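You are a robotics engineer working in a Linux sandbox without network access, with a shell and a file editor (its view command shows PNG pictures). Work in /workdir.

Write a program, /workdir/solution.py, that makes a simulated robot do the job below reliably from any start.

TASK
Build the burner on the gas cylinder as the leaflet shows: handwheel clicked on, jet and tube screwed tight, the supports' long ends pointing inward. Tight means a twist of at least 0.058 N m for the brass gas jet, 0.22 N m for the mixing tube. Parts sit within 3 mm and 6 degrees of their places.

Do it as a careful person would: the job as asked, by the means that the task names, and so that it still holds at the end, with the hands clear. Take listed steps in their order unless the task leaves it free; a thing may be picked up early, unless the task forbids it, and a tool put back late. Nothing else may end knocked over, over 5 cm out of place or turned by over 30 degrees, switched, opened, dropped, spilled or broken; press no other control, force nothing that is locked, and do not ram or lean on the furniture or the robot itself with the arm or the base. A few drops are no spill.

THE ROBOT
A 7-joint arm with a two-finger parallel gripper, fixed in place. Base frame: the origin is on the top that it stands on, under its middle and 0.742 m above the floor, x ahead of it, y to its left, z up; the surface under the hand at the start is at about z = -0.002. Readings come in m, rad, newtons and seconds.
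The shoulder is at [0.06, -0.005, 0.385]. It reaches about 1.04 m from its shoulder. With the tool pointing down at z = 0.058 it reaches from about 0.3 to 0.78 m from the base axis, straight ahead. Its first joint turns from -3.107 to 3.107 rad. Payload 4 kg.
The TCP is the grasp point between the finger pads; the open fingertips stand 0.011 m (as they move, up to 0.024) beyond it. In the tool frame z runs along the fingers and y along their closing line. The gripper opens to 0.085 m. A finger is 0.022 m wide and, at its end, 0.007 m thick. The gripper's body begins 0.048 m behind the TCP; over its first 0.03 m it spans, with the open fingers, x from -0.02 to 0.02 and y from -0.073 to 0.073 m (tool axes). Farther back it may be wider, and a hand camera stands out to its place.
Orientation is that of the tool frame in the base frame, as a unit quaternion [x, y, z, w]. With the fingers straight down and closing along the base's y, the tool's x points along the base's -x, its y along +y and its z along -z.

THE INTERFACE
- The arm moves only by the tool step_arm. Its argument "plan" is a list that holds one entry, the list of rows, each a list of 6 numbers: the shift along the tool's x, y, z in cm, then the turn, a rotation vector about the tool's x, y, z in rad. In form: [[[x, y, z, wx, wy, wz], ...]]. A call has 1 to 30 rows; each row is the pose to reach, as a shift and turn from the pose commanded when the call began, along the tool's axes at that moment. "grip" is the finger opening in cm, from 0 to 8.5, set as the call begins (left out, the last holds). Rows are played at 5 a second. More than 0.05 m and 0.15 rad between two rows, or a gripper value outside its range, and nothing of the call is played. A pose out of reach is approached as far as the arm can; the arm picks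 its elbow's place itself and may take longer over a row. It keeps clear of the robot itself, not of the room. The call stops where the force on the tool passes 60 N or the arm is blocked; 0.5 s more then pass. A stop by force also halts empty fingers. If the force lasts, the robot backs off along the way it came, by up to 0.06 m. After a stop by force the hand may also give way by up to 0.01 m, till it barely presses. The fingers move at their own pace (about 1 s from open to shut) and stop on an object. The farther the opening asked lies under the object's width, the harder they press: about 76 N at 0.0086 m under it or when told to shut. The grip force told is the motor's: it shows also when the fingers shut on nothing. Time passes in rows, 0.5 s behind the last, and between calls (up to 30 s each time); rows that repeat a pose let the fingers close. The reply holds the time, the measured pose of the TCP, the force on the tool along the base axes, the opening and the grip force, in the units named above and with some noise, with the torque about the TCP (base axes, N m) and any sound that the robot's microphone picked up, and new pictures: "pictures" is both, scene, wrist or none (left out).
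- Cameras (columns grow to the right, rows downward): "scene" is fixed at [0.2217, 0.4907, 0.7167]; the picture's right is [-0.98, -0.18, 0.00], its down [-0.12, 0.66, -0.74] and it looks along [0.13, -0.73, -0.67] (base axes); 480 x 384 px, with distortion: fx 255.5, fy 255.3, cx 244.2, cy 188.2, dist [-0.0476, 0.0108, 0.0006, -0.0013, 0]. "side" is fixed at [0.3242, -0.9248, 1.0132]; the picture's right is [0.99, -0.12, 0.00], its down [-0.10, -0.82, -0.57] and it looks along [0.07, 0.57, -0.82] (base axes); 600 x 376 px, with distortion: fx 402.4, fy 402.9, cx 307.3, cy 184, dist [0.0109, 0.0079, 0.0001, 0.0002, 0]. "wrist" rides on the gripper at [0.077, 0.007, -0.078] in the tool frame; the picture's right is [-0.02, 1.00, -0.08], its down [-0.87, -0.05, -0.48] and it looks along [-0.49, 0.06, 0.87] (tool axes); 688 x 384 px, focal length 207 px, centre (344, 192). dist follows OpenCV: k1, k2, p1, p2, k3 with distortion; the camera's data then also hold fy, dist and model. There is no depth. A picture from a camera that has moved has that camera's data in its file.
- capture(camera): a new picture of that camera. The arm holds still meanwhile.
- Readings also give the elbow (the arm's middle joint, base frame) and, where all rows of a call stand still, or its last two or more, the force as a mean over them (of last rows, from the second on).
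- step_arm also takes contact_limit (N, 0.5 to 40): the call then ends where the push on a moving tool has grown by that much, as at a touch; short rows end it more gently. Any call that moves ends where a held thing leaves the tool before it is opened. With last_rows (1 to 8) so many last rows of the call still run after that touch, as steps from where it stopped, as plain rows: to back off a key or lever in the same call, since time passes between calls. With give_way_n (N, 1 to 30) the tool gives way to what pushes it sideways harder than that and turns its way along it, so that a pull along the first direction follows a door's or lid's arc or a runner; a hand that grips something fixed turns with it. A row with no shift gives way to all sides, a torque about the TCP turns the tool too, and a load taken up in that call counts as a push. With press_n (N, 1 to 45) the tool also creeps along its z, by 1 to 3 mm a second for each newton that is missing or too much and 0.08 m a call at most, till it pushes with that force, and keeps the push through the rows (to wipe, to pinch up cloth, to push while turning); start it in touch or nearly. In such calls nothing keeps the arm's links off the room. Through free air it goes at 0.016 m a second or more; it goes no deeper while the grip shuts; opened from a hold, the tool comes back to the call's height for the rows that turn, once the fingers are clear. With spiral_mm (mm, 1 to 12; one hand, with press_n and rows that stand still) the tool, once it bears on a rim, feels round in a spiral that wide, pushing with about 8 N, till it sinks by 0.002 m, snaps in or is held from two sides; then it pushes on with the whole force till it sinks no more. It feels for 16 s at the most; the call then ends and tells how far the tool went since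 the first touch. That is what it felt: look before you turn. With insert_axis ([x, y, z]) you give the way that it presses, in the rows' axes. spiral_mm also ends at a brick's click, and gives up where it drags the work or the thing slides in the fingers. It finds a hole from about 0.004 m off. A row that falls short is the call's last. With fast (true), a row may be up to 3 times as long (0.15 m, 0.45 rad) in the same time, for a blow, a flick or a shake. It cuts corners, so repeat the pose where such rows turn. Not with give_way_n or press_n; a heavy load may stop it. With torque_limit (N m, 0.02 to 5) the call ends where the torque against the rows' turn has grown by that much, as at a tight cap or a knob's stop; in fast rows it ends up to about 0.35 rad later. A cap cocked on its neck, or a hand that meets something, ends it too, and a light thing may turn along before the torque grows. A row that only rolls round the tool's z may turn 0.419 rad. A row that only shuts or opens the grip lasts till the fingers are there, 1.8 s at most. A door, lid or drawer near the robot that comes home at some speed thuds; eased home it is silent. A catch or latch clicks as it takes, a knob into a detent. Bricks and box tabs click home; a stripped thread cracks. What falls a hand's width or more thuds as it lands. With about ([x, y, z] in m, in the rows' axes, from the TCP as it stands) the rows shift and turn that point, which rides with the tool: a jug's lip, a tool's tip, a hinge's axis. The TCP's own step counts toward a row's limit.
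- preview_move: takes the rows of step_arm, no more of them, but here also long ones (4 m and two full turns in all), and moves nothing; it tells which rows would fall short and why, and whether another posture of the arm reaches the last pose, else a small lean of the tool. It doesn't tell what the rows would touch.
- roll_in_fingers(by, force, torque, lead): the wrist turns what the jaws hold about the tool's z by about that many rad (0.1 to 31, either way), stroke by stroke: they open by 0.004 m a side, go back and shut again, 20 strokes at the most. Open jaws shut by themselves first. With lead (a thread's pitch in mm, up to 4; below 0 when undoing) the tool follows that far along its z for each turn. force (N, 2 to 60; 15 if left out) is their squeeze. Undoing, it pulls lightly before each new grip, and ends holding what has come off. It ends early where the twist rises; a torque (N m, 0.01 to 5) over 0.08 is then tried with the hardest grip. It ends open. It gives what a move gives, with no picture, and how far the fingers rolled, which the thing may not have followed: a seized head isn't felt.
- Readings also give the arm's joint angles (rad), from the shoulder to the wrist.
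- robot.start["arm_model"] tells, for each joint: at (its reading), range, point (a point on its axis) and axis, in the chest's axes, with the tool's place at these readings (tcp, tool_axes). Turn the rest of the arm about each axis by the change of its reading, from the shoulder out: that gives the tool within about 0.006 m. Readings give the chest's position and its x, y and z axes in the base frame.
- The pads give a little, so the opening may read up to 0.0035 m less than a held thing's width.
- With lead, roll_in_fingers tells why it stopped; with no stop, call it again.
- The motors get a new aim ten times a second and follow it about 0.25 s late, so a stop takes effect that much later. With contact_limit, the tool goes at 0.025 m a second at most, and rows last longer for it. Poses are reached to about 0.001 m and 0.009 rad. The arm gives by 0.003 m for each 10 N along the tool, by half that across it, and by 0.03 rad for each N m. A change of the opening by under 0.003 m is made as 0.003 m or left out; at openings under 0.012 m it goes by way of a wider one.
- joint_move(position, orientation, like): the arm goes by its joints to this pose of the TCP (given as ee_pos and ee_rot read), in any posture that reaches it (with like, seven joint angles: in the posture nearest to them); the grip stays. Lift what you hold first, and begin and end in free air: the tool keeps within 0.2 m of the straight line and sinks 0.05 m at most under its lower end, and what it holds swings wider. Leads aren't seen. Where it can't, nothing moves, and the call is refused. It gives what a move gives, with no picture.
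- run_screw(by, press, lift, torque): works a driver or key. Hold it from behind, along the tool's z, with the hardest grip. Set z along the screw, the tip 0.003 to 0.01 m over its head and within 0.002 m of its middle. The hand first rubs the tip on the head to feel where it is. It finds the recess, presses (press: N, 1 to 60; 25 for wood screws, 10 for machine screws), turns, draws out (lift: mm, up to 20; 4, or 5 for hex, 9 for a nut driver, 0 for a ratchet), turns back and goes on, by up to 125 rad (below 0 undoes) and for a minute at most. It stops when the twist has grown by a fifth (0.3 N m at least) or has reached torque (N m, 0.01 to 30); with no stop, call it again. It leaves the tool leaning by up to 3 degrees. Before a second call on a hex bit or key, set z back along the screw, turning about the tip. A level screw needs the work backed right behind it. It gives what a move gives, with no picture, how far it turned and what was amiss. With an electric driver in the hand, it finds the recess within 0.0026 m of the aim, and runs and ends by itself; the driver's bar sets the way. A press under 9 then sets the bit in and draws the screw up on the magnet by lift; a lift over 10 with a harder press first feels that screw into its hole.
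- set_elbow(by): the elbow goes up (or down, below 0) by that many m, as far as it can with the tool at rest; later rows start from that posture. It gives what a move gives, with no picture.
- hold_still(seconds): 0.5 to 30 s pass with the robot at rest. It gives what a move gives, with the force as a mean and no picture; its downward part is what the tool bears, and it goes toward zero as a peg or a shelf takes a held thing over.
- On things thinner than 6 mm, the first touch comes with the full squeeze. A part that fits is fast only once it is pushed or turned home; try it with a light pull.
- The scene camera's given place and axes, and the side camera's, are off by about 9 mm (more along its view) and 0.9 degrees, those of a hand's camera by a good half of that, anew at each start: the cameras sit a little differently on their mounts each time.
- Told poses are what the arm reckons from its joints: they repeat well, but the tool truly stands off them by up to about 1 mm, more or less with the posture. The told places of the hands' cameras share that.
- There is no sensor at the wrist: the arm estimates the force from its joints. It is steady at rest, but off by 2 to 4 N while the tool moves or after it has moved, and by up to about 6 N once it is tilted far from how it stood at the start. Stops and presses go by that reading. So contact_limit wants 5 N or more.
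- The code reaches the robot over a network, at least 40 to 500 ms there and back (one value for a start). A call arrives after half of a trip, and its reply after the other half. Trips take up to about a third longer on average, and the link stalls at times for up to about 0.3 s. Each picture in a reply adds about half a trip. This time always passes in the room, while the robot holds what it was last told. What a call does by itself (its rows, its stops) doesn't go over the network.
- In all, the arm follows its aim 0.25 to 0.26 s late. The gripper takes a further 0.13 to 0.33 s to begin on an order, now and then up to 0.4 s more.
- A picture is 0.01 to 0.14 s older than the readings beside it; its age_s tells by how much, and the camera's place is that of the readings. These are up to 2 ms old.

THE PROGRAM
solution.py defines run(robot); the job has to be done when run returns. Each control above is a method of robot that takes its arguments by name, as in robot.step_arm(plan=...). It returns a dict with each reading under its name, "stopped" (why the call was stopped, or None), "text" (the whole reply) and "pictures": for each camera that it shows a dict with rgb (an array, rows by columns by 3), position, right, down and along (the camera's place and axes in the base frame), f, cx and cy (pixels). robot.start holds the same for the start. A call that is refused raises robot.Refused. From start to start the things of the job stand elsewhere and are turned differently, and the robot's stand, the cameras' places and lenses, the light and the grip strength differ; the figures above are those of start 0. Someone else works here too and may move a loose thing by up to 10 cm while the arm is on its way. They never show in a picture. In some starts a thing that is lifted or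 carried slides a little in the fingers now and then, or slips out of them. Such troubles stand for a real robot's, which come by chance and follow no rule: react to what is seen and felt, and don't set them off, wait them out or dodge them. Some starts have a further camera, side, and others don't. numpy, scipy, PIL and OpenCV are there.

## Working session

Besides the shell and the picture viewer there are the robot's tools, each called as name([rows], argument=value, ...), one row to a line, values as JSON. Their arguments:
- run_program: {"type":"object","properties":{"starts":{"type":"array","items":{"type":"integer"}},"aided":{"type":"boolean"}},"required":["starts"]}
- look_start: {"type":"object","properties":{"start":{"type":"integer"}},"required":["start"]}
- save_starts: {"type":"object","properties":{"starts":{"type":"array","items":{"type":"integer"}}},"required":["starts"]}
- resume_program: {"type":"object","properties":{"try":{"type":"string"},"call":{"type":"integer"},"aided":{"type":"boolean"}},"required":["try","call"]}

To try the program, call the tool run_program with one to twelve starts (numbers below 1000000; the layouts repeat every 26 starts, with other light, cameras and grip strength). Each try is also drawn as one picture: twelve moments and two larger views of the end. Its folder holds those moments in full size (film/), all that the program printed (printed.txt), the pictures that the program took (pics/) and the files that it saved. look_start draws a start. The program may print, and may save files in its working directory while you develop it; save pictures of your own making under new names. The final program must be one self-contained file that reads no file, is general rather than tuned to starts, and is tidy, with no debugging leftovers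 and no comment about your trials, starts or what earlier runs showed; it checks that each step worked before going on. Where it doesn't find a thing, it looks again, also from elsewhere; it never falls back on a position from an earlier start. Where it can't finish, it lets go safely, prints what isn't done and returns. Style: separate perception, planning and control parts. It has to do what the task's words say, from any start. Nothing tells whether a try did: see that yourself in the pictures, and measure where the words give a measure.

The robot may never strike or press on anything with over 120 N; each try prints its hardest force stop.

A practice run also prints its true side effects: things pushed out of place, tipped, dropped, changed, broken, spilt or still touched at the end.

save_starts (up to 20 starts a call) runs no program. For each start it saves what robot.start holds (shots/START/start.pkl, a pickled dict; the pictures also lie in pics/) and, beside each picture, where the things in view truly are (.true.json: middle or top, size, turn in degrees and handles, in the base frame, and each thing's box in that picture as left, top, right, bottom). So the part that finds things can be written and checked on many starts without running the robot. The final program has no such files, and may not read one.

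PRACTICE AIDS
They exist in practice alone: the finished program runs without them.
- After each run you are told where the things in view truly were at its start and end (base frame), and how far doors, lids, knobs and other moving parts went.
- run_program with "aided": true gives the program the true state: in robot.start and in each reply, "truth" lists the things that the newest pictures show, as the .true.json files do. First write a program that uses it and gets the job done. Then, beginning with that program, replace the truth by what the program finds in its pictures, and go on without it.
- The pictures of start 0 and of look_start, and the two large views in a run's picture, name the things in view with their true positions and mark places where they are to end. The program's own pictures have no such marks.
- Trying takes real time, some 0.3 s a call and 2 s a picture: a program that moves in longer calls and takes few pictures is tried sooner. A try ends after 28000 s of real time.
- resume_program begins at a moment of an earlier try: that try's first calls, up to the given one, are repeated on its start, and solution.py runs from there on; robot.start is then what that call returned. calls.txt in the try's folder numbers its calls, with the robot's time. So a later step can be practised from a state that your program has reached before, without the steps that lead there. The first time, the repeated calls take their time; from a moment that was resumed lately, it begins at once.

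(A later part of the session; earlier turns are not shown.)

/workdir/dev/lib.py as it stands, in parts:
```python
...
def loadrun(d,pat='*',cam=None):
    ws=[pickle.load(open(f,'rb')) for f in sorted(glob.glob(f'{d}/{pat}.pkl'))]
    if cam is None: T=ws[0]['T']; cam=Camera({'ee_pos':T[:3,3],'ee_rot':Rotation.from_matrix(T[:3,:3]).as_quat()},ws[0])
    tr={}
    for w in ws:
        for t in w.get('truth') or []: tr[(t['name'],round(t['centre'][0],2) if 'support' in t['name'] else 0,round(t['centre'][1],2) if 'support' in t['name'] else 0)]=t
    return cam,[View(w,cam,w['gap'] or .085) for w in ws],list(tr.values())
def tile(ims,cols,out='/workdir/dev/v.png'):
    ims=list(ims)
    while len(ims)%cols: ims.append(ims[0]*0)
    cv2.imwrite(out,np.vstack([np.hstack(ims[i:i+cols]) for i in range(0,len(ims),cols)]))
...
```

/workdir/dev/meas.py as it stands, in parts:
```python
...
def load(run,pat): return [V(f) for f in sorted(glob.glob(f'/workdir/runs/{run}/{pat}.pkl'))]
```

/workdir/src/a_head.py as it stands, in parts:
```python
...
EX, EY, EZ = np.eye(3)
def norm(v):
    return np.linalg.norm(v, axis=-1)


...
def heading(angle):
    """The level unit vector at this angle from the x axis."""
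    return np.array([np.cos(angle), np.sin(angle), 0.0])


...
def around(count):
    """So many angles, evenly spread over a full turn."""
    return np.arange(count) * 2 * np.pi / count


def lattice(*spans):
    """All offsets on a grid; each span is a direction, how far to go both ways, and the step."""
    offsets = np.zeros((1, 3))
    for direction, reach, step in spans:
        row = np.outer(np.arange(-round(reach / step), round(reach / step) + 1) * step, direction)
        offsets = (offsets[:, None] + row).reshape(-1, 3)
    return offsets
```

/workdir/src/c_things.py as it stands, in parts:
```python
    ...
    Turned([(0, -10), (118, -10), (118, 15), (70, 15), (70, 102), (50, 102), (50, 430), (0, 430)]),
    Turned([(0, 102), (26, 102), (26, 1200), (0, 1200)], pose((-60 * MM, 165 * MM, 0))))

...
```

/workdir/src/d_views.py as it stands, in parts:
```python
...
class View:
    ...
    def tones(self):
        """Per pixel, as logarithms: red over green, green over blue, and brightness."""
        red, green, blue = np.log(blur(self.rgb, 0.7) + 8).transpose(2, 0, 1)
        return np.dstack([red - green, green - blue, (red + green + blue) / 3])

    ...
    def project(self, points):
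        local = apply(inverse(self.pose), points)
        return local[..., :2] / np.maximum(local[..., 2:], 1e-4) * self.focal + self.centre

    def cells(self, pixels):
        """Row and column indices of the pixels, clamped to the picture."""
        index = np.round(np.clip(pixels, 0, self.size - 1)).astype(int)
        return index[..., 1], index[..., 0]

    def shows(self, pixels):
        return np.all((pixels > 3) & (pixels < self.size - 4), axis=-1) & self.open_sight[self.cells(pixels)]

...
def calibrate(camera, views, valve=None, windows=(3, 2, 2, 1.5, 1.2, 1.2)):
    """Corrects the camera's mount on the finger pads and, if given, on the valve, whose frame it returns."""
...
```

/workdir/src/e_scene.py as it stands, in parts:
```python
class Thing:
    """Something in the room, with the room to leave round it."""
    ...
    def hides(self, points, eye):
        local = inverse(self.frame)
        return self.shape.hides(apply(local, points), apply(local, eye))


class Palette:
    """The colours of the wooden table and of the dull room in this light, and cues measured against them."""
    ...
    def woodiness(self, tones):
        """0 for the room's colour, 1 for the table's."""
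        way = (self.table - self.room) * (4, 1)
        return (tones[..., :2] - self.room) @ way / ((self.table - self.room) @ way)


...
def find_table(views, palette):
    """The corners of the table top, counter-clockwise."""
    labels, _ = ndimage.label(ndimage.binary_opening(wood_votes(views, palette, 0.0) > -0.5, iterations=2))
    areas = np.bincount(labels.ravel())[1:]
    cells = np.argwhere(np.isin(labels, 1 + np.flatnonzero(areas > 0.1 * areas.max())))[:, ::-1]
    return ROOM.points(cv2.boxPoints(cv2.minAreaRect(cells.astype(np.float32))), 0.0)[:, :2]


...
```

View /workdir/dev/v.png

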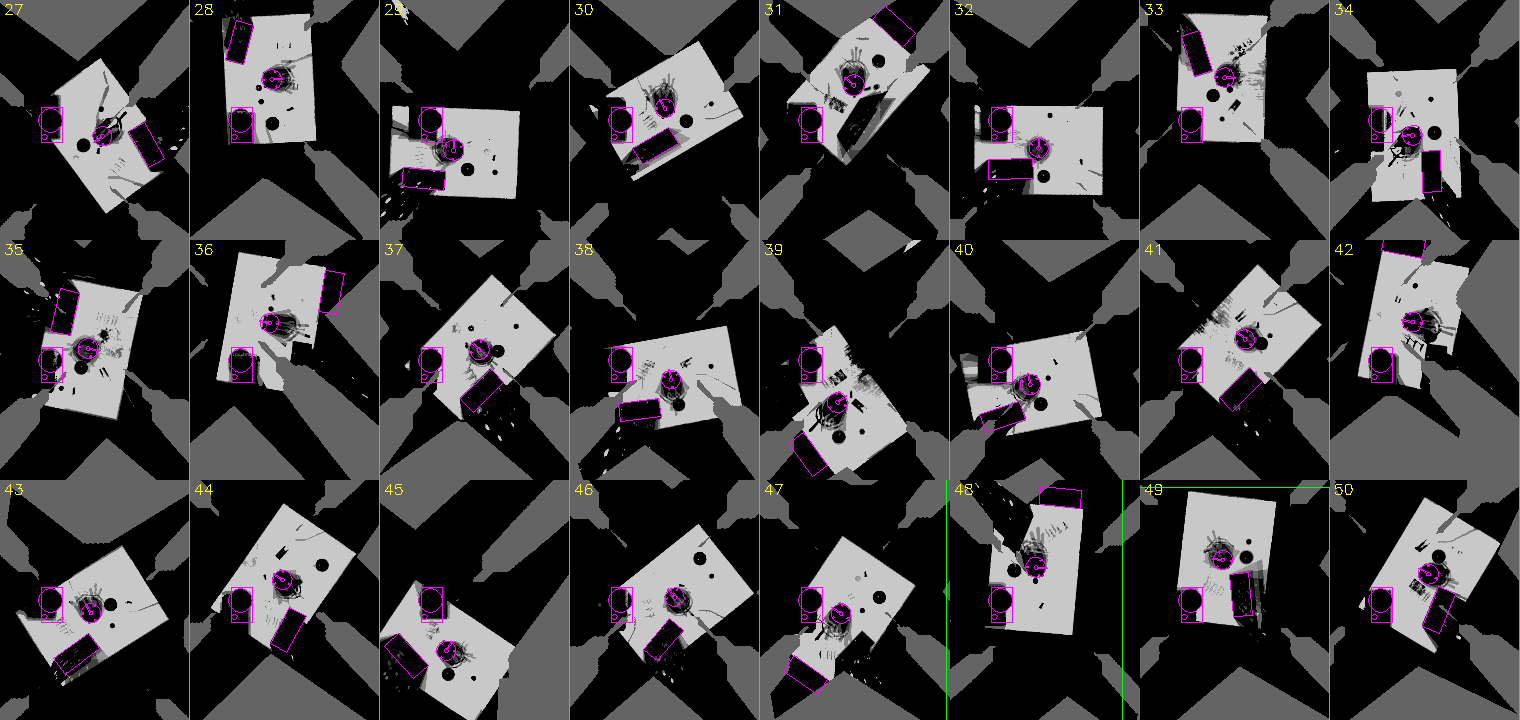

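```bash
cd /workdir/dev && sed -i 's/wood_votes(views, palette, 0.0) > -0.5/wood_votes(views, palette, 0.0) > 0/' ../src/e_scene.py && sed -i 's/pose((-60 \* MM, 165 \* MM, 0))/pose((-56 * MM, 170 * MM, 0))/' ../src/c_things.py && python - <<'EOF'
from lib import *
for d in sorted(glob.glob('../runs/00[78]_start*'))[:9]:
    print(d[-2:],*[pickle.load(open(f,'rb'))['q'][[0,2,4,5,6]].round(2) for f in sorted(glob.glob(d+'/*pan.pkl'))])
s=pickle.load(open('../shots/0/start.pkl','rb')); print(s['arm_model'])
EOF
```

```text
27 [ 1.   -0.06  0.02  1.43  2.08] [ 1.39  0.47 -0.13  1.44  0.65] [ 1.42  0.51 -0.14  1.44 -0.91] [ 1.41  0.51 -0.14  1.44 -2.48]
28 [-1.48  0.12 -0.02  1.53 -1.54] [-2.34 -1.    0.21  1.55 -0.21] [-2.52 -1.47  0.46  1.64  1.1 ] [-2.43 -1.9   0.78  1.9   2.28]
29 [ 0.56 -0.18  0.07  1.46  2.41] [ 1.3   1.08 -0.44  1.55  1.29] [ 1.42  1.52 -0.71  1.71 -0.05] [ 1.4   1.86 -0.97  1.94 -1.42]
30 [ 0.14 -0.55  0.25  1.5   2.48] [ 0.88  0.72 -0.31  1.52  1.36] [ 1.06  1.13 -0.53  1.6  -0.03] [ 1.15  1.54 -0.79  1.77 -1.4 ]
31 [-0.83 -1.4   0.46  1.5   2.55] [-0.18 -0.33  0.05  1.39  1.42] [ 0.72  0.76 -0.13  1.4   0.05] [ 1.14  1.71 -0.55  1.59 -1.  ]
32 [ 0.29 -0.39  0.09  1.56  2.47] [ 1.14  0.77 -0.18  1.58  1.18] [ 1.45  1.36 -0.41  1.65 -0.14] [ 1.46  1.82 -0.71  1.87 -1.4 ]
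33 [-1.12  0.07 -0.    1.48 -1.95] [-2.   -0.97  0.15  1.49 -0.55] [-2.23 -1.6   0.48  1.6   0.65] [-2.06 -2.01  0.8   1.91  1.78]
34 [ 0.48  1.03 -0.34  1.39 -2.56] [-0.37 -0.19  0.05  1.33 -1.39] [-1.02 -1.41  0.64  1.53 -0.38] [-0.99 -1.8   0.94  1.8   0.91]
35 [ 0.08  0.72 -0.22  1.35 -2.48] [-0.77 -0.48  0.16  1.33 -1.29] [-1.19 -1.29  0.57  1.47 -0.11] [-1.21 -1.7   0.87  1.71  1.18]
{'at': [0.02182, 0.2152, 0.31276, 1.51128, -0.0665, 1.42628, -2.84663], 'range': [[-3.05433, 3.05433], [-2.19911, 2.19911], [-3.05433, 3.05433], [0.03491, 2.53073], [-3.05433, 3.05433], [-2.04204, 2.04204], [-3.05433, 3.05433]], 'point': [[0.06, 0.0, -0.1283], [0.0601, -0.0054, 0.0], [0.1052, -0.0108, 0.2056], [0.1519, -0.0037, 0.4107], [0.3511, -0.0573, 0.3801], [0.4514, -0.0875, 0.3648], [0.4514, -0.0873, 0.1973]], 'axis': [[0.0, 0.0, 1.0], [-0.0218, 0.9998, 0.0], [-0.2135, -0.0046, -0.9769], [0.2797, 0.9578, -0.0657], [-0.9471, 0.2865, 0.1447], [0.2896, 0.9572, 0.0001], [0.0006, -0.0003, 1.0]], 'slides': [False, False, False, False, False, False, False], 'tcp': [0.4513, -0.0872, 0.0553], 'tool_axes': [[-1.0, -0.0012, 0.0006], [-0.0012, 1.0, 0.0003], [-0.0006, 0.0003, -1.0]]}
```

```bash
cd /workdir/dev && cat > t7.py <<'EOF'
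from lib import *
N={'red handwheel':(WHEEL,.013),'brass gas jet':(JET,.005),'wind shield':(SHIELD,.05),'mixing tube':(TUBE,.009),'brass burner head':(HEAD,.024),'black burner cap':(CAP,.024)}
rows={k:[] for k in N}; crops=[]
for d in sorted(glob.glob('../runs/00[78]_start*')):
    cam,vs,tr=loadrun(d); cam.mount,val,lf,tab=pickle.load(open('/tmp/sc%s.pk'%d[-2:],'rb')); val=calibrate(cam,vs,val); pal=Palette(vs[:4])
    pickle.dump((cam.mount,val,lf,tab),open('/tmp/sd%s.pk'%d[-2:],'wb'))
    col=[]
    for n,(part,r) in N.items():
        t=[t for t in tr if t['name']==n]
        if not t: col.append(np.zeros((80,80,3),np.uint8)); continue
        c=np.array(t[0]['centre']); ok=[v for v in vs if v.shows(v.project(c+lattice((EX,r*2,r*2),(EY,r*2,r*2)))).all() and not Thing(CYLINDER,val).hides(c+lattice((EX,r,r),(EY,r,r)),v.eye).any()]
        if not ok: col.append(np.zeros((80,80,3),np.uint8)); continue
        v=min(ok,key=lambda v:norm(v.eye-c)); g=lattice((EX,r,r/4),(EY,r,r/4)); g=g[norm(g)<=r]
        ring=np.array([heading(a)*(part.shape.reach+.012) for a in around(30)])
        ce=v.tones[v.cells(v.project(c+g))].mean(0); su=np.median(v.tones[v.cells(v.project(c+ring))],0)
        rows[n].append(np.r_[ce,ce-su,pal.woodiness(ce),pal.room])
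        p=v.project(c); h=part.shape.reach*1.5*v.focal/norm(v.eye-c)+3; z=40/h
        col.append(cv2.warpAffine(v.rgb[:,:,::-1],np.array([[z,0,40-z*p[0]],[0,z,40-z*p[1]]]),(80,80),flags=cv2.INTER_CUBIC))
    crops.append(np.vstack(col))
for n,r in rows.items():
    r=np.array(r); print(n,len(r)); print(np.percentile(r,(0,10,50,90,100),axis=0).round(2))
tile(crops,24)
EOF
python t7.py
```

```text
red handwheel 24
[[ 0.79 -0.09  4.14  0.49 -0.45 -0.55  2.06 -0.15  0.06]
 [ 0.84 -0.04  4.46  0.57 -0.34 -0.44  2.19 -0.07  0.1 ]
 [ 0.92  0.13  4.62  0.7  -0.16 -0.28  2.83 -0.01  0.13]
 [ 1.    0.4   4.83  0.79  0.01 -0.08  4.09  0.08  0.22]
 [ 1.31  0.48  4.89  0.92  0.04  0.03  4.93  0.15  0.26]]
brass gas jet 24
[[ 0.04  0.23  4.39 -0.22 -0.15 -0.24  0.32 -0.15  0.06]
 [ 0.1   0.36  4.65 -0.16  0.12 -0.15  0.42 -0.07  0.1 ]
 [ 0.16  0.6   4.92 -0.1   0.27  0.08  0.7  -0.01  0.13]
 [ 0.29  0.73  5.11 -0.    0.52  0.27  1.18  0.08  0.22]
 [ 0.33  0.92  5.22  0.04  0.59  0.43  1.58  0.15  0.26]]
wind shield 22
[[-0.08 -0.02  4.59 -0.38 -0.5   0.22 -0.45 -0.15  0.06]
 [-0.05  0.01  4.91 -0.35 -0.37  0.38 -0.2  -0.08  0.09]
 [ 0.01  0.05  5.21 -0.27 -0.22  0.62 -0.06 -0.01  0.13]
 [ 0.06  0.14  5.43 -0.2  -0.06  0.84  0.18  0.06  0.22]
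 [ 0.11  0.17  5.49 -0.15  0.02  0.93  0.27  0.15  0.26]]
mixing tube 24
[[-0.04  0.02  4.74 -0.34 -0.44 -0.18 -0.12 -0.15  0.06]
 [-0.01  0.05  4.83 -0.27 -0.34 -0.01 -0.08 -0.07  0.1 ]
 [ 0.04  0.09  5.15 -0.19 -0.17  0.24  0.02 -0.01  0.13]
 [ 0.1   0.15  5.29 -0.15 -0.04  0.47  0.25  0.08  0.22]
 [ 0.11  0.18  5.34 -0.13  0.01  0.73  0.33  0.15  0.26]]
brass burner head 24
[[-0.03  0.05  4.18 -0.31 -0.39 -0.38 -0.2  -0.15  0.06]
 [ 0.01  0.24  4.37 -0.2  -0.09 -0.12 -0.02 -0.07  0.1 ]
 [ 0.17  0.75  4.95 -0.11  0.51  0.15  0.77 -0.01  0.13]
 [ 0.31  0.99  5.39  0.01  0.7   0.51  1.5   0.08  0.22]
 [ 0.33  1.05  5.48  0.03  0.82  0.53  1.91  0.15  0.26]]
black burner cap 23
[[-0.04 -0.01  3.83 -0.34 -0.55 -0.59 -0.13 -0.15  0.06]
 [-0.01  0.04  3.98 -0.32 -0.43 -0.57 -0.04 -0.07  0.09]
 [ 0.05  0.06  4.21 -0.23 -0.23 -0.43  0.03 -0.    0.13]
 [ 0.12  0.14  4.41 -0.16 -0.05 -0.32  0.26  0.08  0.22]
 [ 0.15  0.17  4.56 -0.14  0.02 -0.24  0.31  0.15  0.26]]
```

View /workdir/dev/v.png

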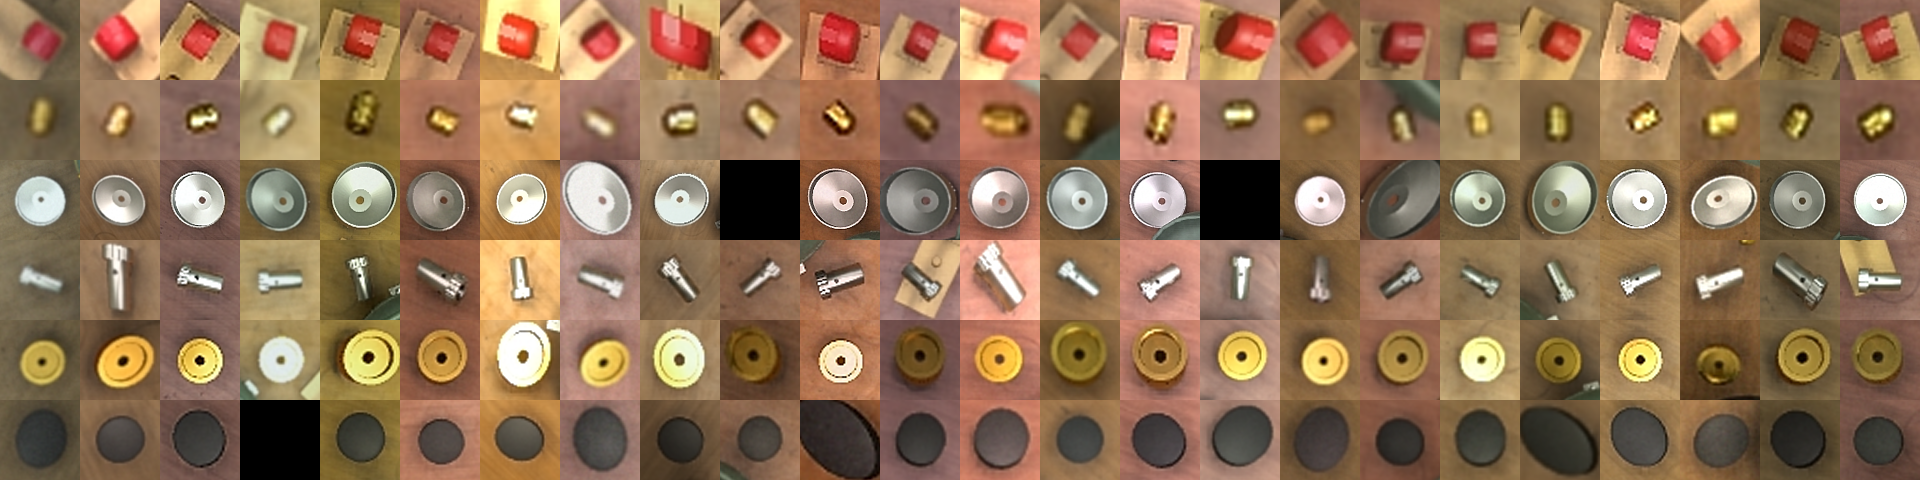

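```bash
cd /workdir && ls && ls src dev runs && wc -l src/*.py
```

```text
dev
pics
runs
shots
solution.py
src
start0
dev:
base0.py
base1.py
c1.py
corr0.npy
cyl0.pkl
lib.py
m1.py
m2.py
m3.py
m4.py
m5.py
m_scene0.png
m_scene1.png
m_scene2.png
m_side0.png
m_side1.png
m_side2.png
m_wrist0.png
m_wrist1.png
m_wrist2.png
meas.py
mont.py
pp.sh
survey.py
survey.txt
t1.py
t2.py
t3.py
t4.py
t5.py
t6.py
t7.py
tri.py
v.png
v2.png
x0.py
x1.py
x2.py
x3.py
x4.py
x5.py
x6.py
x7.py

runs:
002_start1
004_start0
005_start0
006_start0
007_start27
007_start28
007_start29
007_start30
007_start31
007_start32
007_start33
007_start34
007_start35
007_start36
007_start37
007_start38
008_start39
008_start40
008_start41
008_start42
008_start43
008_start44
008_start45
008_start46
008_start47
008_start48
008_start49
008_start50
009_start0
010_start0
011_start0
012_start0
013_start0
014_start0
015_start0
016_start0

src:
a_head.py
b_solids.py
c_things.py
d_views.py
e_scene.py
k_kin.py
  126 src/a_head.py
  169 src/b_solids.py
  110 src/c_things.py
  248 src/d_views.py
  146 src/e_scene.py
   74 src/k_kin.py
  873 total
```

```bash
cd /workdir && cat src/a_head.py src/b_solids.py src/c_things.py
```

```text
"""Builds the picnic burner on its gas cylinder.

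The file has five parts: geometry (small helpers and the shapes of the things), perception
(finding and measuring things with the wrist camera), planning (postures, clearances, grasps),
control (moving the arm) and the job itself. Lengths are in metres and angles in radians;
poses are 4 x 4 matrices in the base frame unless their name says otherwise.
"""
import functools
import itertools

import cv2
import numpy as np
from scipy import ndimage
from scipy.linalg import expm
from scipy.spatial.transform import Rotation

# ======================================================================================
# Geometry
# ======================================================================================

MM = 0.001
DEG = np.pi / 180
EX, EY, EZ = np.eye(3)


def norm(v):
    return np.linalg.norm(v, axis=-1)


def unit(v):
    v = np.asarray(v, float)
    return v / np.maximum(norm(v), 1e-12)[..., None]


def wrap(angle):
    return (angle + np.pi) % (2 * np.pi) - np.pi


def heading(angle):
    """The level unit vector at this angle from the x axis."""
    return np.array([np.cos(angle), np.sin(angle), 0.0])


def azimuth(v):
    return np.arctan2(v[1], v[0])


def angle_between(a, b):
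    return np.arccos(np.clip(unit(a) @ unit(b), -1, 1))


def rotation(vector):
    return cv2.Rodrigues(np.asarray(vector, float))[0]


def rotation_vector(matrix):
    return Rotation.from_matrix(matrix).as_rotvec()


def pose(position=(0, 0, 0), axes=None):
    result = np.eye(4)
    result[:3, 3] = position
    if axes is not None:
        result[:3, :3] = axes
    return result


def axes_from(z, x_hint):
    """Right-handed axes with the given z, and x as near to the hint as can be."""
    z = unit(z)
    y = unit(np.cross(z, x_hint))
    return np.column_stack([np.cross(y, z), y, z])


def inverse(frame):
    return np.linalg.inv(frame)


def sized(frame, scale):
    """The frame with its axes stretched: the frame of a thing carries the thing's size."""
    return frame @ np.diag([scale, scale, scale, 1.0])


def rigid(frame):
    return sized(frame, 1 / norm(frame[:3, 0]))


def apply(frame, points):
    return np.asarray(points, float) @ frame[:3, :3].T + frame[:3, 3]


def shifted(frame, offset):
    return pose(frame[:3, 3] + offset, frame[:3, :3])


def turned(frame, vector, about=None):
    """The frame turned by a rotation vector about a point (its own origin if left out)."""
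    about = frame[:3, 3] if about is None else about
    turn = rotation(vector)
    return pose(about + turn @ (frame[:3, 3] - about), turn @ frame[:3, :3])


def difference(start, end):
    """The shift and the rotation vector that lead from one pose to another."""
    return end[:3, 3] - start[:3, 3], rotation_vector(rigid(end)[:3, :3] @ rigid(start)[:3, :3].T)


def straight_path(start, end, step, turn_step):
    """Evenly spaced poses after start, up to and including end."""
    shift, turn = difference(start, end)
    count = int(np.ceil(max(norm(shift) / step, norm(turn) / turn_step, 1)))
    return [shifted(turned(start, turn * k / count), shift * k / count) for k in range(1, count + 1)]


def around(count):
    """So many angles, evenly spread over a full turn."""
    return np.arange(count) * 2 * np.pi / count


def lattice(*spans):
    """All offsets on a grid; each span is a direction, how far to go both ways, and the step."""
    offsets = np.zeros((1, 3))
    for direction, reach, step in spans:
        row = np.outer(np.arange(-round(reach / step), round(reach / step) + 1) * step, direction)
        offsets = (offsets[:, None] + row).reshape(-1, 3)
    return offsets


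SKIN = 0.2 * MM  # solids are this much smaller for sight tests, so that they don't hide their own edges


def inset(polygon, by):
    """A counter-clockwise polygon with its sides moved inward."""
    sides = unit(np.roll(polygon, -1, axis=0) - polygon)
    inward = np.column_stack([-sides[:, 1], sides[:, 0]])
    before = np.roll(inward, 1, axis=0)
    return polygon + by * (inward + before) / (1 + np.sum(inward * before, axis=1))[:, None]


def polygon_distance(points, polygon):
    """How far points in a plane lie outside a polygon (below 0 inside)."""
    sides = np.roll(polygon, -1, axis=0) - polygon
    x, y = points[..., :1] - polygon[:, 0], points[..., 1:] - polygon[:, 1]
    share = np.clip((x * sides[:, 0] + y * sides[:, 1]) / np.sum(sides ** 2, axis=1), 0, 1)
    gap = np.hypot(x - share * sides[:, 0], y - share * sides[:, 1]).min(axis=-1)
    crossed = ((y >= 0) != (y >= sides[:, 1])) & ((x * sides[:, 1] < y * sides[:, 0]) == (sides[:, 1] > 0))
    return np.where(crossed.sum(axis=-1) % 2, -gap, gap)


def line_samples(start, end, spacing):
    """Points along a line, short of its ends, with the line's direction."""
    count = max(1, int(round(norm(end - start) / spacing)))
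    share = (np.arange(count) + 1) / (count + 1)
    return start + share[:, None] * (end - start), np.tile(unit(end - start), (count, 1))


class Turned:
    """A solid of revolution about z. The profile is (radius, height) in mm, counter-clockwise."""

    def __init__(self, profile, place=None, smooth=()):
        self.profile = np.array(profile, float) * MM
        self.place = np.eye(4) if place is None else place
        self.smooth = smooth
        self.core = inset(self.profile, SKIN)
        self.core[self.profile[:, 0] == 0, 0] = 0
        self.corners = np.array([r * heading(angle) + z * EZ for r, z in self.profile for angle in around(16)])

    def distance(self, points):
        return polygon_distance(np.stack([norm(points[..., :2]) + 1e-9, points[..., 2]], axis=-1), self.profile)

    def edges(self, eye, spacing):
        """The rims, and the lines along which the walls turn away from the eye."""
        for k, (radius, height) in enumerate(self.profile):
            if radius > 0 and k not in self.smooth:
                angles = np.linspace(0, 2 * np.pi, max(8, int(2 * np.pi * radius / spacing)), endpoint=False)
                cos, sin = np.cos(angles), np.sin(angles)
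                yield (np.column_stack([radius * cos, radius * sin, height + 0 * cos]),
                       np.column_stack([-sin, cos, 0 * cos]))
        for (r0, z0), (r1, z1) in zip(self.profile, np.roll(self.profile, -1, axis=0)):
            if z1 - z0 < SKIN:
                continue
            cosine = (r0 + (r1 - r0) / (z1 - z0) * (eye[2] - z0)) / max(norm(eye[:2]), 1e-9)
            for side in (1, -1) if abs(cosine) < 1 else ():
                outward = heading(azimuth(eye) + side * np.arccos(cosine))
                yield line_samples(r0 * outward + z0 * EZ, r1 * outward + z1 * EZ, spacing)

    def hides(self, points, eye):
        """Which of the lines from the points to the eye pass through the solid."""
        (r0, z0), (dr, dz) = self.core.T, (np.roll(self.core, -1, axis=0) - self.core).T
        start, way = points[:, None, :], (eye - points)[:, None, :]
        level, slope = dz * r0 + dr * (start[..., 2] - z0), dr * way[..., 2]
        a = dz ** 2 * np.sum(way[..., :2] ** 2, -1) - slope ** 2
        b = dz ** 2 * np.sum(start[..., :2] * way[..., :2], -1) - level * slope
        c = dz ** 2 * np.sum(start[..., :2] ** 2, -1) - level ** 2
        root = np.sqrt(np.maximum(b * b - a * c, 0))
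        hidden = np.zeros(len(points), bool)
        for side in (1, -1):
            share = (side * root - b) / np.where(np.abs(a) < 1e-30, 1e-30, a)
            hit = start + share[..., None] * way
            r, z = norm(hit[..., :2]) - r0, hit[..., 2] - z0
            along = (r * dr + z * dz) / (dr ** 2 + dz ** 2)
            on_wall = (np.abs(r * dz - z * dr) < 1e-6 * np.hypot(dr, dz)) & (along >= 0) & (along <= 1)
            hidden |= np.any(on_wall & (share > 0) & (share < 1), axis=1)
        return hidden


class Prism:
    """A convex outline in x and y (mm, counter-clockwise), drawn out between two heights."""

    def __init__(self, outline, bottom, top, place=None, plain=()):
        self.outline = np.array(outline, float) * MM
        self.heights = bottom * MM, top * MM
        self.place = np.eye(4) if place is None else place
        self.plain = plain
        sides = unit(np.roll(self.outline, -1, axis=0) - self.outline)
        self.normals = np.vstack([np.column_stack([sides[:, 1], -sides[:, 0], 0 * sides[:, 0]]), EZ, -EZ])
        self.offsets = np.r_[np.sum(self.normals[:-2, :2] * self.outline, axis=1), top * MM, -bottom * MM]
        self.corners = np.array([(x, y, z) for x, y in self.outline for z in self.heights])

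    def distance(self, points):
        aside = polygon_distance(points[..., :2], self.outline)
        beyond = np.maximum(self.heights[0] - points[..., 2], points[..., 2] - self.heights[1])
        return np.where((aside > 0) & (beyond > 0), np.hypot(aside, beyond), np.maximum(aside, beyond))

    def edges(self, eye, spacing):
        for k, (a, b) in enumerate(zip(self.outline, np.roll(self.outline, -1, axis=0))):
            yield line_samples(np.r_[a, self.heights[0]], np.r_[a, self.heights[1]], spacing)
            for height in () if k in self.plain else self.heights:
                yield line_samples(np.r_[a, height], np.r_[b, height], spacing)

    def hides(self, points, eye):
        room = self.offsets - SKIN - points @ self.normals.T
        rate = (eye - points) @ self.normals.T
        share = room / np.where(np.abs(rate) < 1e-12, 1e-12, rate)
        return np.where(rate < 0, share, 0).max(axis=1) < np.where(rate >= 0, share, 1).min(axis=1)


class Mouth:
    """The outline (mm) of an opening in a level face."""

    def __init__(self, outline, height, place=None):
        self.corners = np.array([(x, y, height) for x, y in outline]) * MM
        self.place = np.eye(4) if place is None else place

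    def distance(self, points):
        return np.full(points.shape[:-1], np.inf)

    def edges(self, eye, spacing):
        return [line_samples(a, b, spacing) for a, b in zip(self.corners, np.roll(self.corners, -1, axis=0))]

    def hides(self, points, eye):
        return np.zeros(len(points), bool)


class Shape:
    """A rigid thing made of solids, which knows the edges that it shows to an eye."""

    def __init__(self, *solids):
        self.solids = solids
        self.hulls = [apply(solid.place, solid.corners) for solid in solids]
        self.corners = np.vstack(self.hulls)
        self.middle = (self.corners.min(axis=0) + self.corners.max(axis=0)) / 2
        self.reach = norm(self.corners - self.middle).max()

    def distance(self, points):
        return np.min([solid.distance(apply(inverse(solid.place), points)) for solid in self.solids], axis=0)

    def filling(self):
        """About a hundred points spread through the shape."""
        points = self.middle + lattice(*[(axis, self.reach, self.reach / 16) for axis in rotation((0.3, 0.2, 0.1))])
        points = points[self.distance(points) < 0]
        return points[np.linspace(0, len(points) - 1, 100).astype(int)]

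    def hides(self, points, eye):
        hidden = np.zeros(len(points), bool)
        for solid in self.solids:
            local = inverse(solid.place)
            hidden |= solid.hides(apply(local, points), apply(local, eye))
        return hidden

    def edges(self, eye, spacing):
        """Points on the visible edges, and the edges' directions there."""
        points, directions = [], []
        for solid in self.solids:
            for p, d in solid.edges(apply(inverse(solid.place), eye), spacing):
                points.append(apply(solid.place, p))
                directions.append(d @ solid.place[:3, :3].T)
        points, directions = np.vstack(points), np.vstack(directions)
        shown = ~self.hides(points, eye)
        return points[shown], directions[shown]


def rectangle(x0, x1, y0, y1):
    return [(x0, y0), (x1, y0), (x1, y1), (x0, y1)]


# The kit's measures at its nominal size; the actual size is measured on the cylinder.
# The valve's frame sits on top of its flange, with x along the spindle.
FLANGE_HEIGHT = 184.0
BOSS_TOP = 15.3
STUD_TOP = 23.5
SPINDLE_LEVEL = -21.07
SPINDLE_TIP = 110.3
POST_RADIUS = 86.8
POST_TOP = 9.8
POST_ANGLES = (60 * DEG, 180 * DEG, -60 * DEG)
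BOARD_TOP = 11.5
BLOCK_TOP = 13.4
SPINDLE = pose(SPINDLE_LEVEL * MM * EZ, axes_from(EX, EZ))
POSTS = [pose(POST_RADIUS * MM * heading(angle), rotation(angle * EZ)) for angle in POST_ANGLES]
UPRIGHT_SHEET = pose(axes=axes_from(-EY, EX))

POST_SOLIDS = [solid for post in POSTS for solid in (
    Prism(rectangle(-10, 10, -6.22, 6.22), -45, POST_TOP, post),
    Mouth(rectangle(-8.2, 8.2, -4.18, 4.18), POST_TOP, post))]
VALVE = Shape(
    Turned([(0, -5.66), (18.48, -5.66), (18.48, 0), (7.55, 0), (7.55, 14), (6.6, BOSS_TOP), (2.95, BOSS_TOP),
            (2.95, 22.5), (2.1, STUD_TOP), (0, STUD_TOP)], smooth=(4, 6, 7)),
    Turned([(0, 16), (5.4, 16), (5.4, 89.3), (3.6, 89.3), (3.6, 108.8), (2.3, SPINDLE_TIP), (0, SPINDLE_TIP)],
           SPINDLE, smooth=(1, 3, 4)),
    *POST_SOLIDS)
RING = Shape(Turned([(84, -50), (91, -50), (91, -47), (84, -47)]), VALVE.solids[0])
CYLINDER = Shape(
    Turned([(0, -184), (100, -184), (100, -180), (86, -168), (96, -130), (96, -90), (92, -50), (84, -48), (15, -36),
            (15, -6), (0, -6)]),
    *VALVE.solids)
BOARD = Shape(
    Prism(rectangle(-72.6, 72.6, -31.1, 31.1), 0, BOARD_TOP),
    Turned([(0, BOARD_TOP), (7, BOARD_TOP), (7, 25), (0, 25)]),
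    Turned([(0, BOARD_TOP), (2.7, BOARD_TOP), (2.7, 18), (0, 18)], pose(-46 * MM * EX)))
SLOTS = [pose(np.array([6.9, y, 0]) * MM) for y in (-58.1, 0, 58.1)]
BLOCK = Shape(Prism(rectangle(-50.4, 50.4, -81.6, 81.6), 0, BLOCK_TOP),
              *[Prism(rectangle(-14.6, 14.6, -10.6, 10.6), BLOCK_TOP, 38.5, slot) for slot in SLOTS])
LEAFLET = Shape(Prism([(-93, 0), (93, 0), (55, 258)], -206, 206, pose(axes=axes_from(EX, EY)), plain=(1,)))
ROBOT_STAND = Shape(
    Prism(rectangle(-90, 122, -130, 217), 68, 102),
    Turned([(0, -10), (118, -10), (118, 15), (70, 15), (70, 102), (50, 102), (50, 430), (0, 430)]),
    Turned([(0, 102), (26, 102), (26, 1200), (0, 1200)], pose((-56 * MM, 170 * MM, 0))))


class Part:
    """A loose part. Its frame sits in the middle of the end that goes on first, with z toward the other end.

    rests lists the ways it lies: how far its z rises from level, and the height of its middle in mm.
    """

    def __init__(self, name, shape, radius, length, cue, rests):
        self.name, self.shape, self.cue, self.rests = name, shape, cue, rests
        self.radius, self.length = radius * MM, length * MM


WHEEL = Part("handwheel", Shape(Turned(
    [(0, 12), (4.2, 12), (4.2, 0), (15.85, 0), (15.85, 13.4), (15.5, 21.8), (13, 24), (0, 24)], smooth=(1, 5))),
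    15.85, 24, "red", [(0, 27.6)])
JET = Part("gas jet", Shape(Turned(
    [(0, 8), (3.3, 8), (3.3, 0), (7.05, 0), (7.05, 9.2), (7.05, 13.1), (2.4, 17), (0, 17)], smooth=(1,))),
    7.05, 17, "brass", [(0, 7.0)])
SHIELD = Part("wind shield", Shape(Turned(
    [(8.2, 0), (22, 0), (62.8, 11.8), (62.8, 25.4), (59.6, 25.4), (59.6, 14.5), (23.2, 3.2), (8.2, 3.2)])),
    62.8, 25.4, "steel", [(90 * DEG, 12.7)])
TUBE = Part("mixing tube", Shape(Turned(
    [(8, 0), (15.2, 0), (15.2, 10), (11.6, 10), (11.6, 52.7), (8, 52.7)])),
    11.6, 52.7, "steel", [(-4 * DEG, 13.7)])
HEAD = Part("burner head", Shape(Turned(
    [(12.2, 0), (17, 0), (17, 12), (28, 13.6), (28, 27.3), (21.45, 27.3), (21.45, 21.4), (6.3, 21.4), (6.3, 15),
     (12.2, 15)])),
    28, 27.3, "brass", [(90 * DEG, 13.65)])
CAP = Part("burner cap", Shape(Turned(
    [(0, 0), (20.5, 0), (20.5, 6), (27.8, 6), (27.8, 14.3), (0, 16.4)])),
    27.8, 16.4, "black", [(90 * DEG, 8.2)])
SUPPORT = Part("pan support", Shape(
    Prism(rectangle(-6.35, 6.35, 0, 93.2), -2.95, 2.95, UPRIGHT_SHEET, plain=(2,)),
    Prism([(-50.2, 106), (-50.2, 101.3), (-33.5, 93.2), (11.8, 93.2), (21.2, 98.8), (21.2, 106)],
          -2.95, 2.95, UPRIGHT_SHEET)),
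    36, 106, "black", [(90 * DEG, 66)])


def fingertip(gap):
    """How far the fingertips stand beyond the TCP at this opening."""
    return np.sqrt(0.05715 ** 2 - (gap / 2 - 0.0045) ** 2) - 0.0328


def pads(gap):
    """The two finger pads, in the tool frame."""
    inner, tip = gap / 2 / MM - 0.2, fingertip(gap) / MM
    return Shape(Prism(rectangle(-10.2, 11, inner, inner + 7), tip - 37, tip),
                 Prism(rectangle(-10.2, 11, -inner - 7, -inner), tip - 37, tip))


def corners(low, high):
    return np.array(list(itertools.product(*zip(low, high))), float)


def finger_hulls(gap):
    """Corner points of convex bodies that cover the fingers and the palm, in the tool frame."""
    inner, tip = gap / 2 / MM, fingertip(gap) / MM
    hulls = [corners((-11, inner, tip - 42), (11, inner + 7, tip)),
             corners((-8, inner, tip - 45), (8, inner + 15, tip - 3)),
             np.vstack([corners((-18, inner, tip - 50), (18, inner + 16, tip - 38)),
                        corners((-20, 4, -75), (20, 22, -65))]),
             np.vstack([corners((-14, inner + 5, tip - 55), (14, inner + 33, tip - 42)),
                        corners((-14, 20, -80), (14, 58 + 0.3 * inner, tip - 78))])]
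    palm = np.vstack([corners((-20, -20, -60), (20, 20, -48)), corners((-32, -38, -78), (32, 38, -68))])
    return [hull * MM * (1, side, 1) for hull in hulls for side in (1, -1)] + [palm * MM]
```

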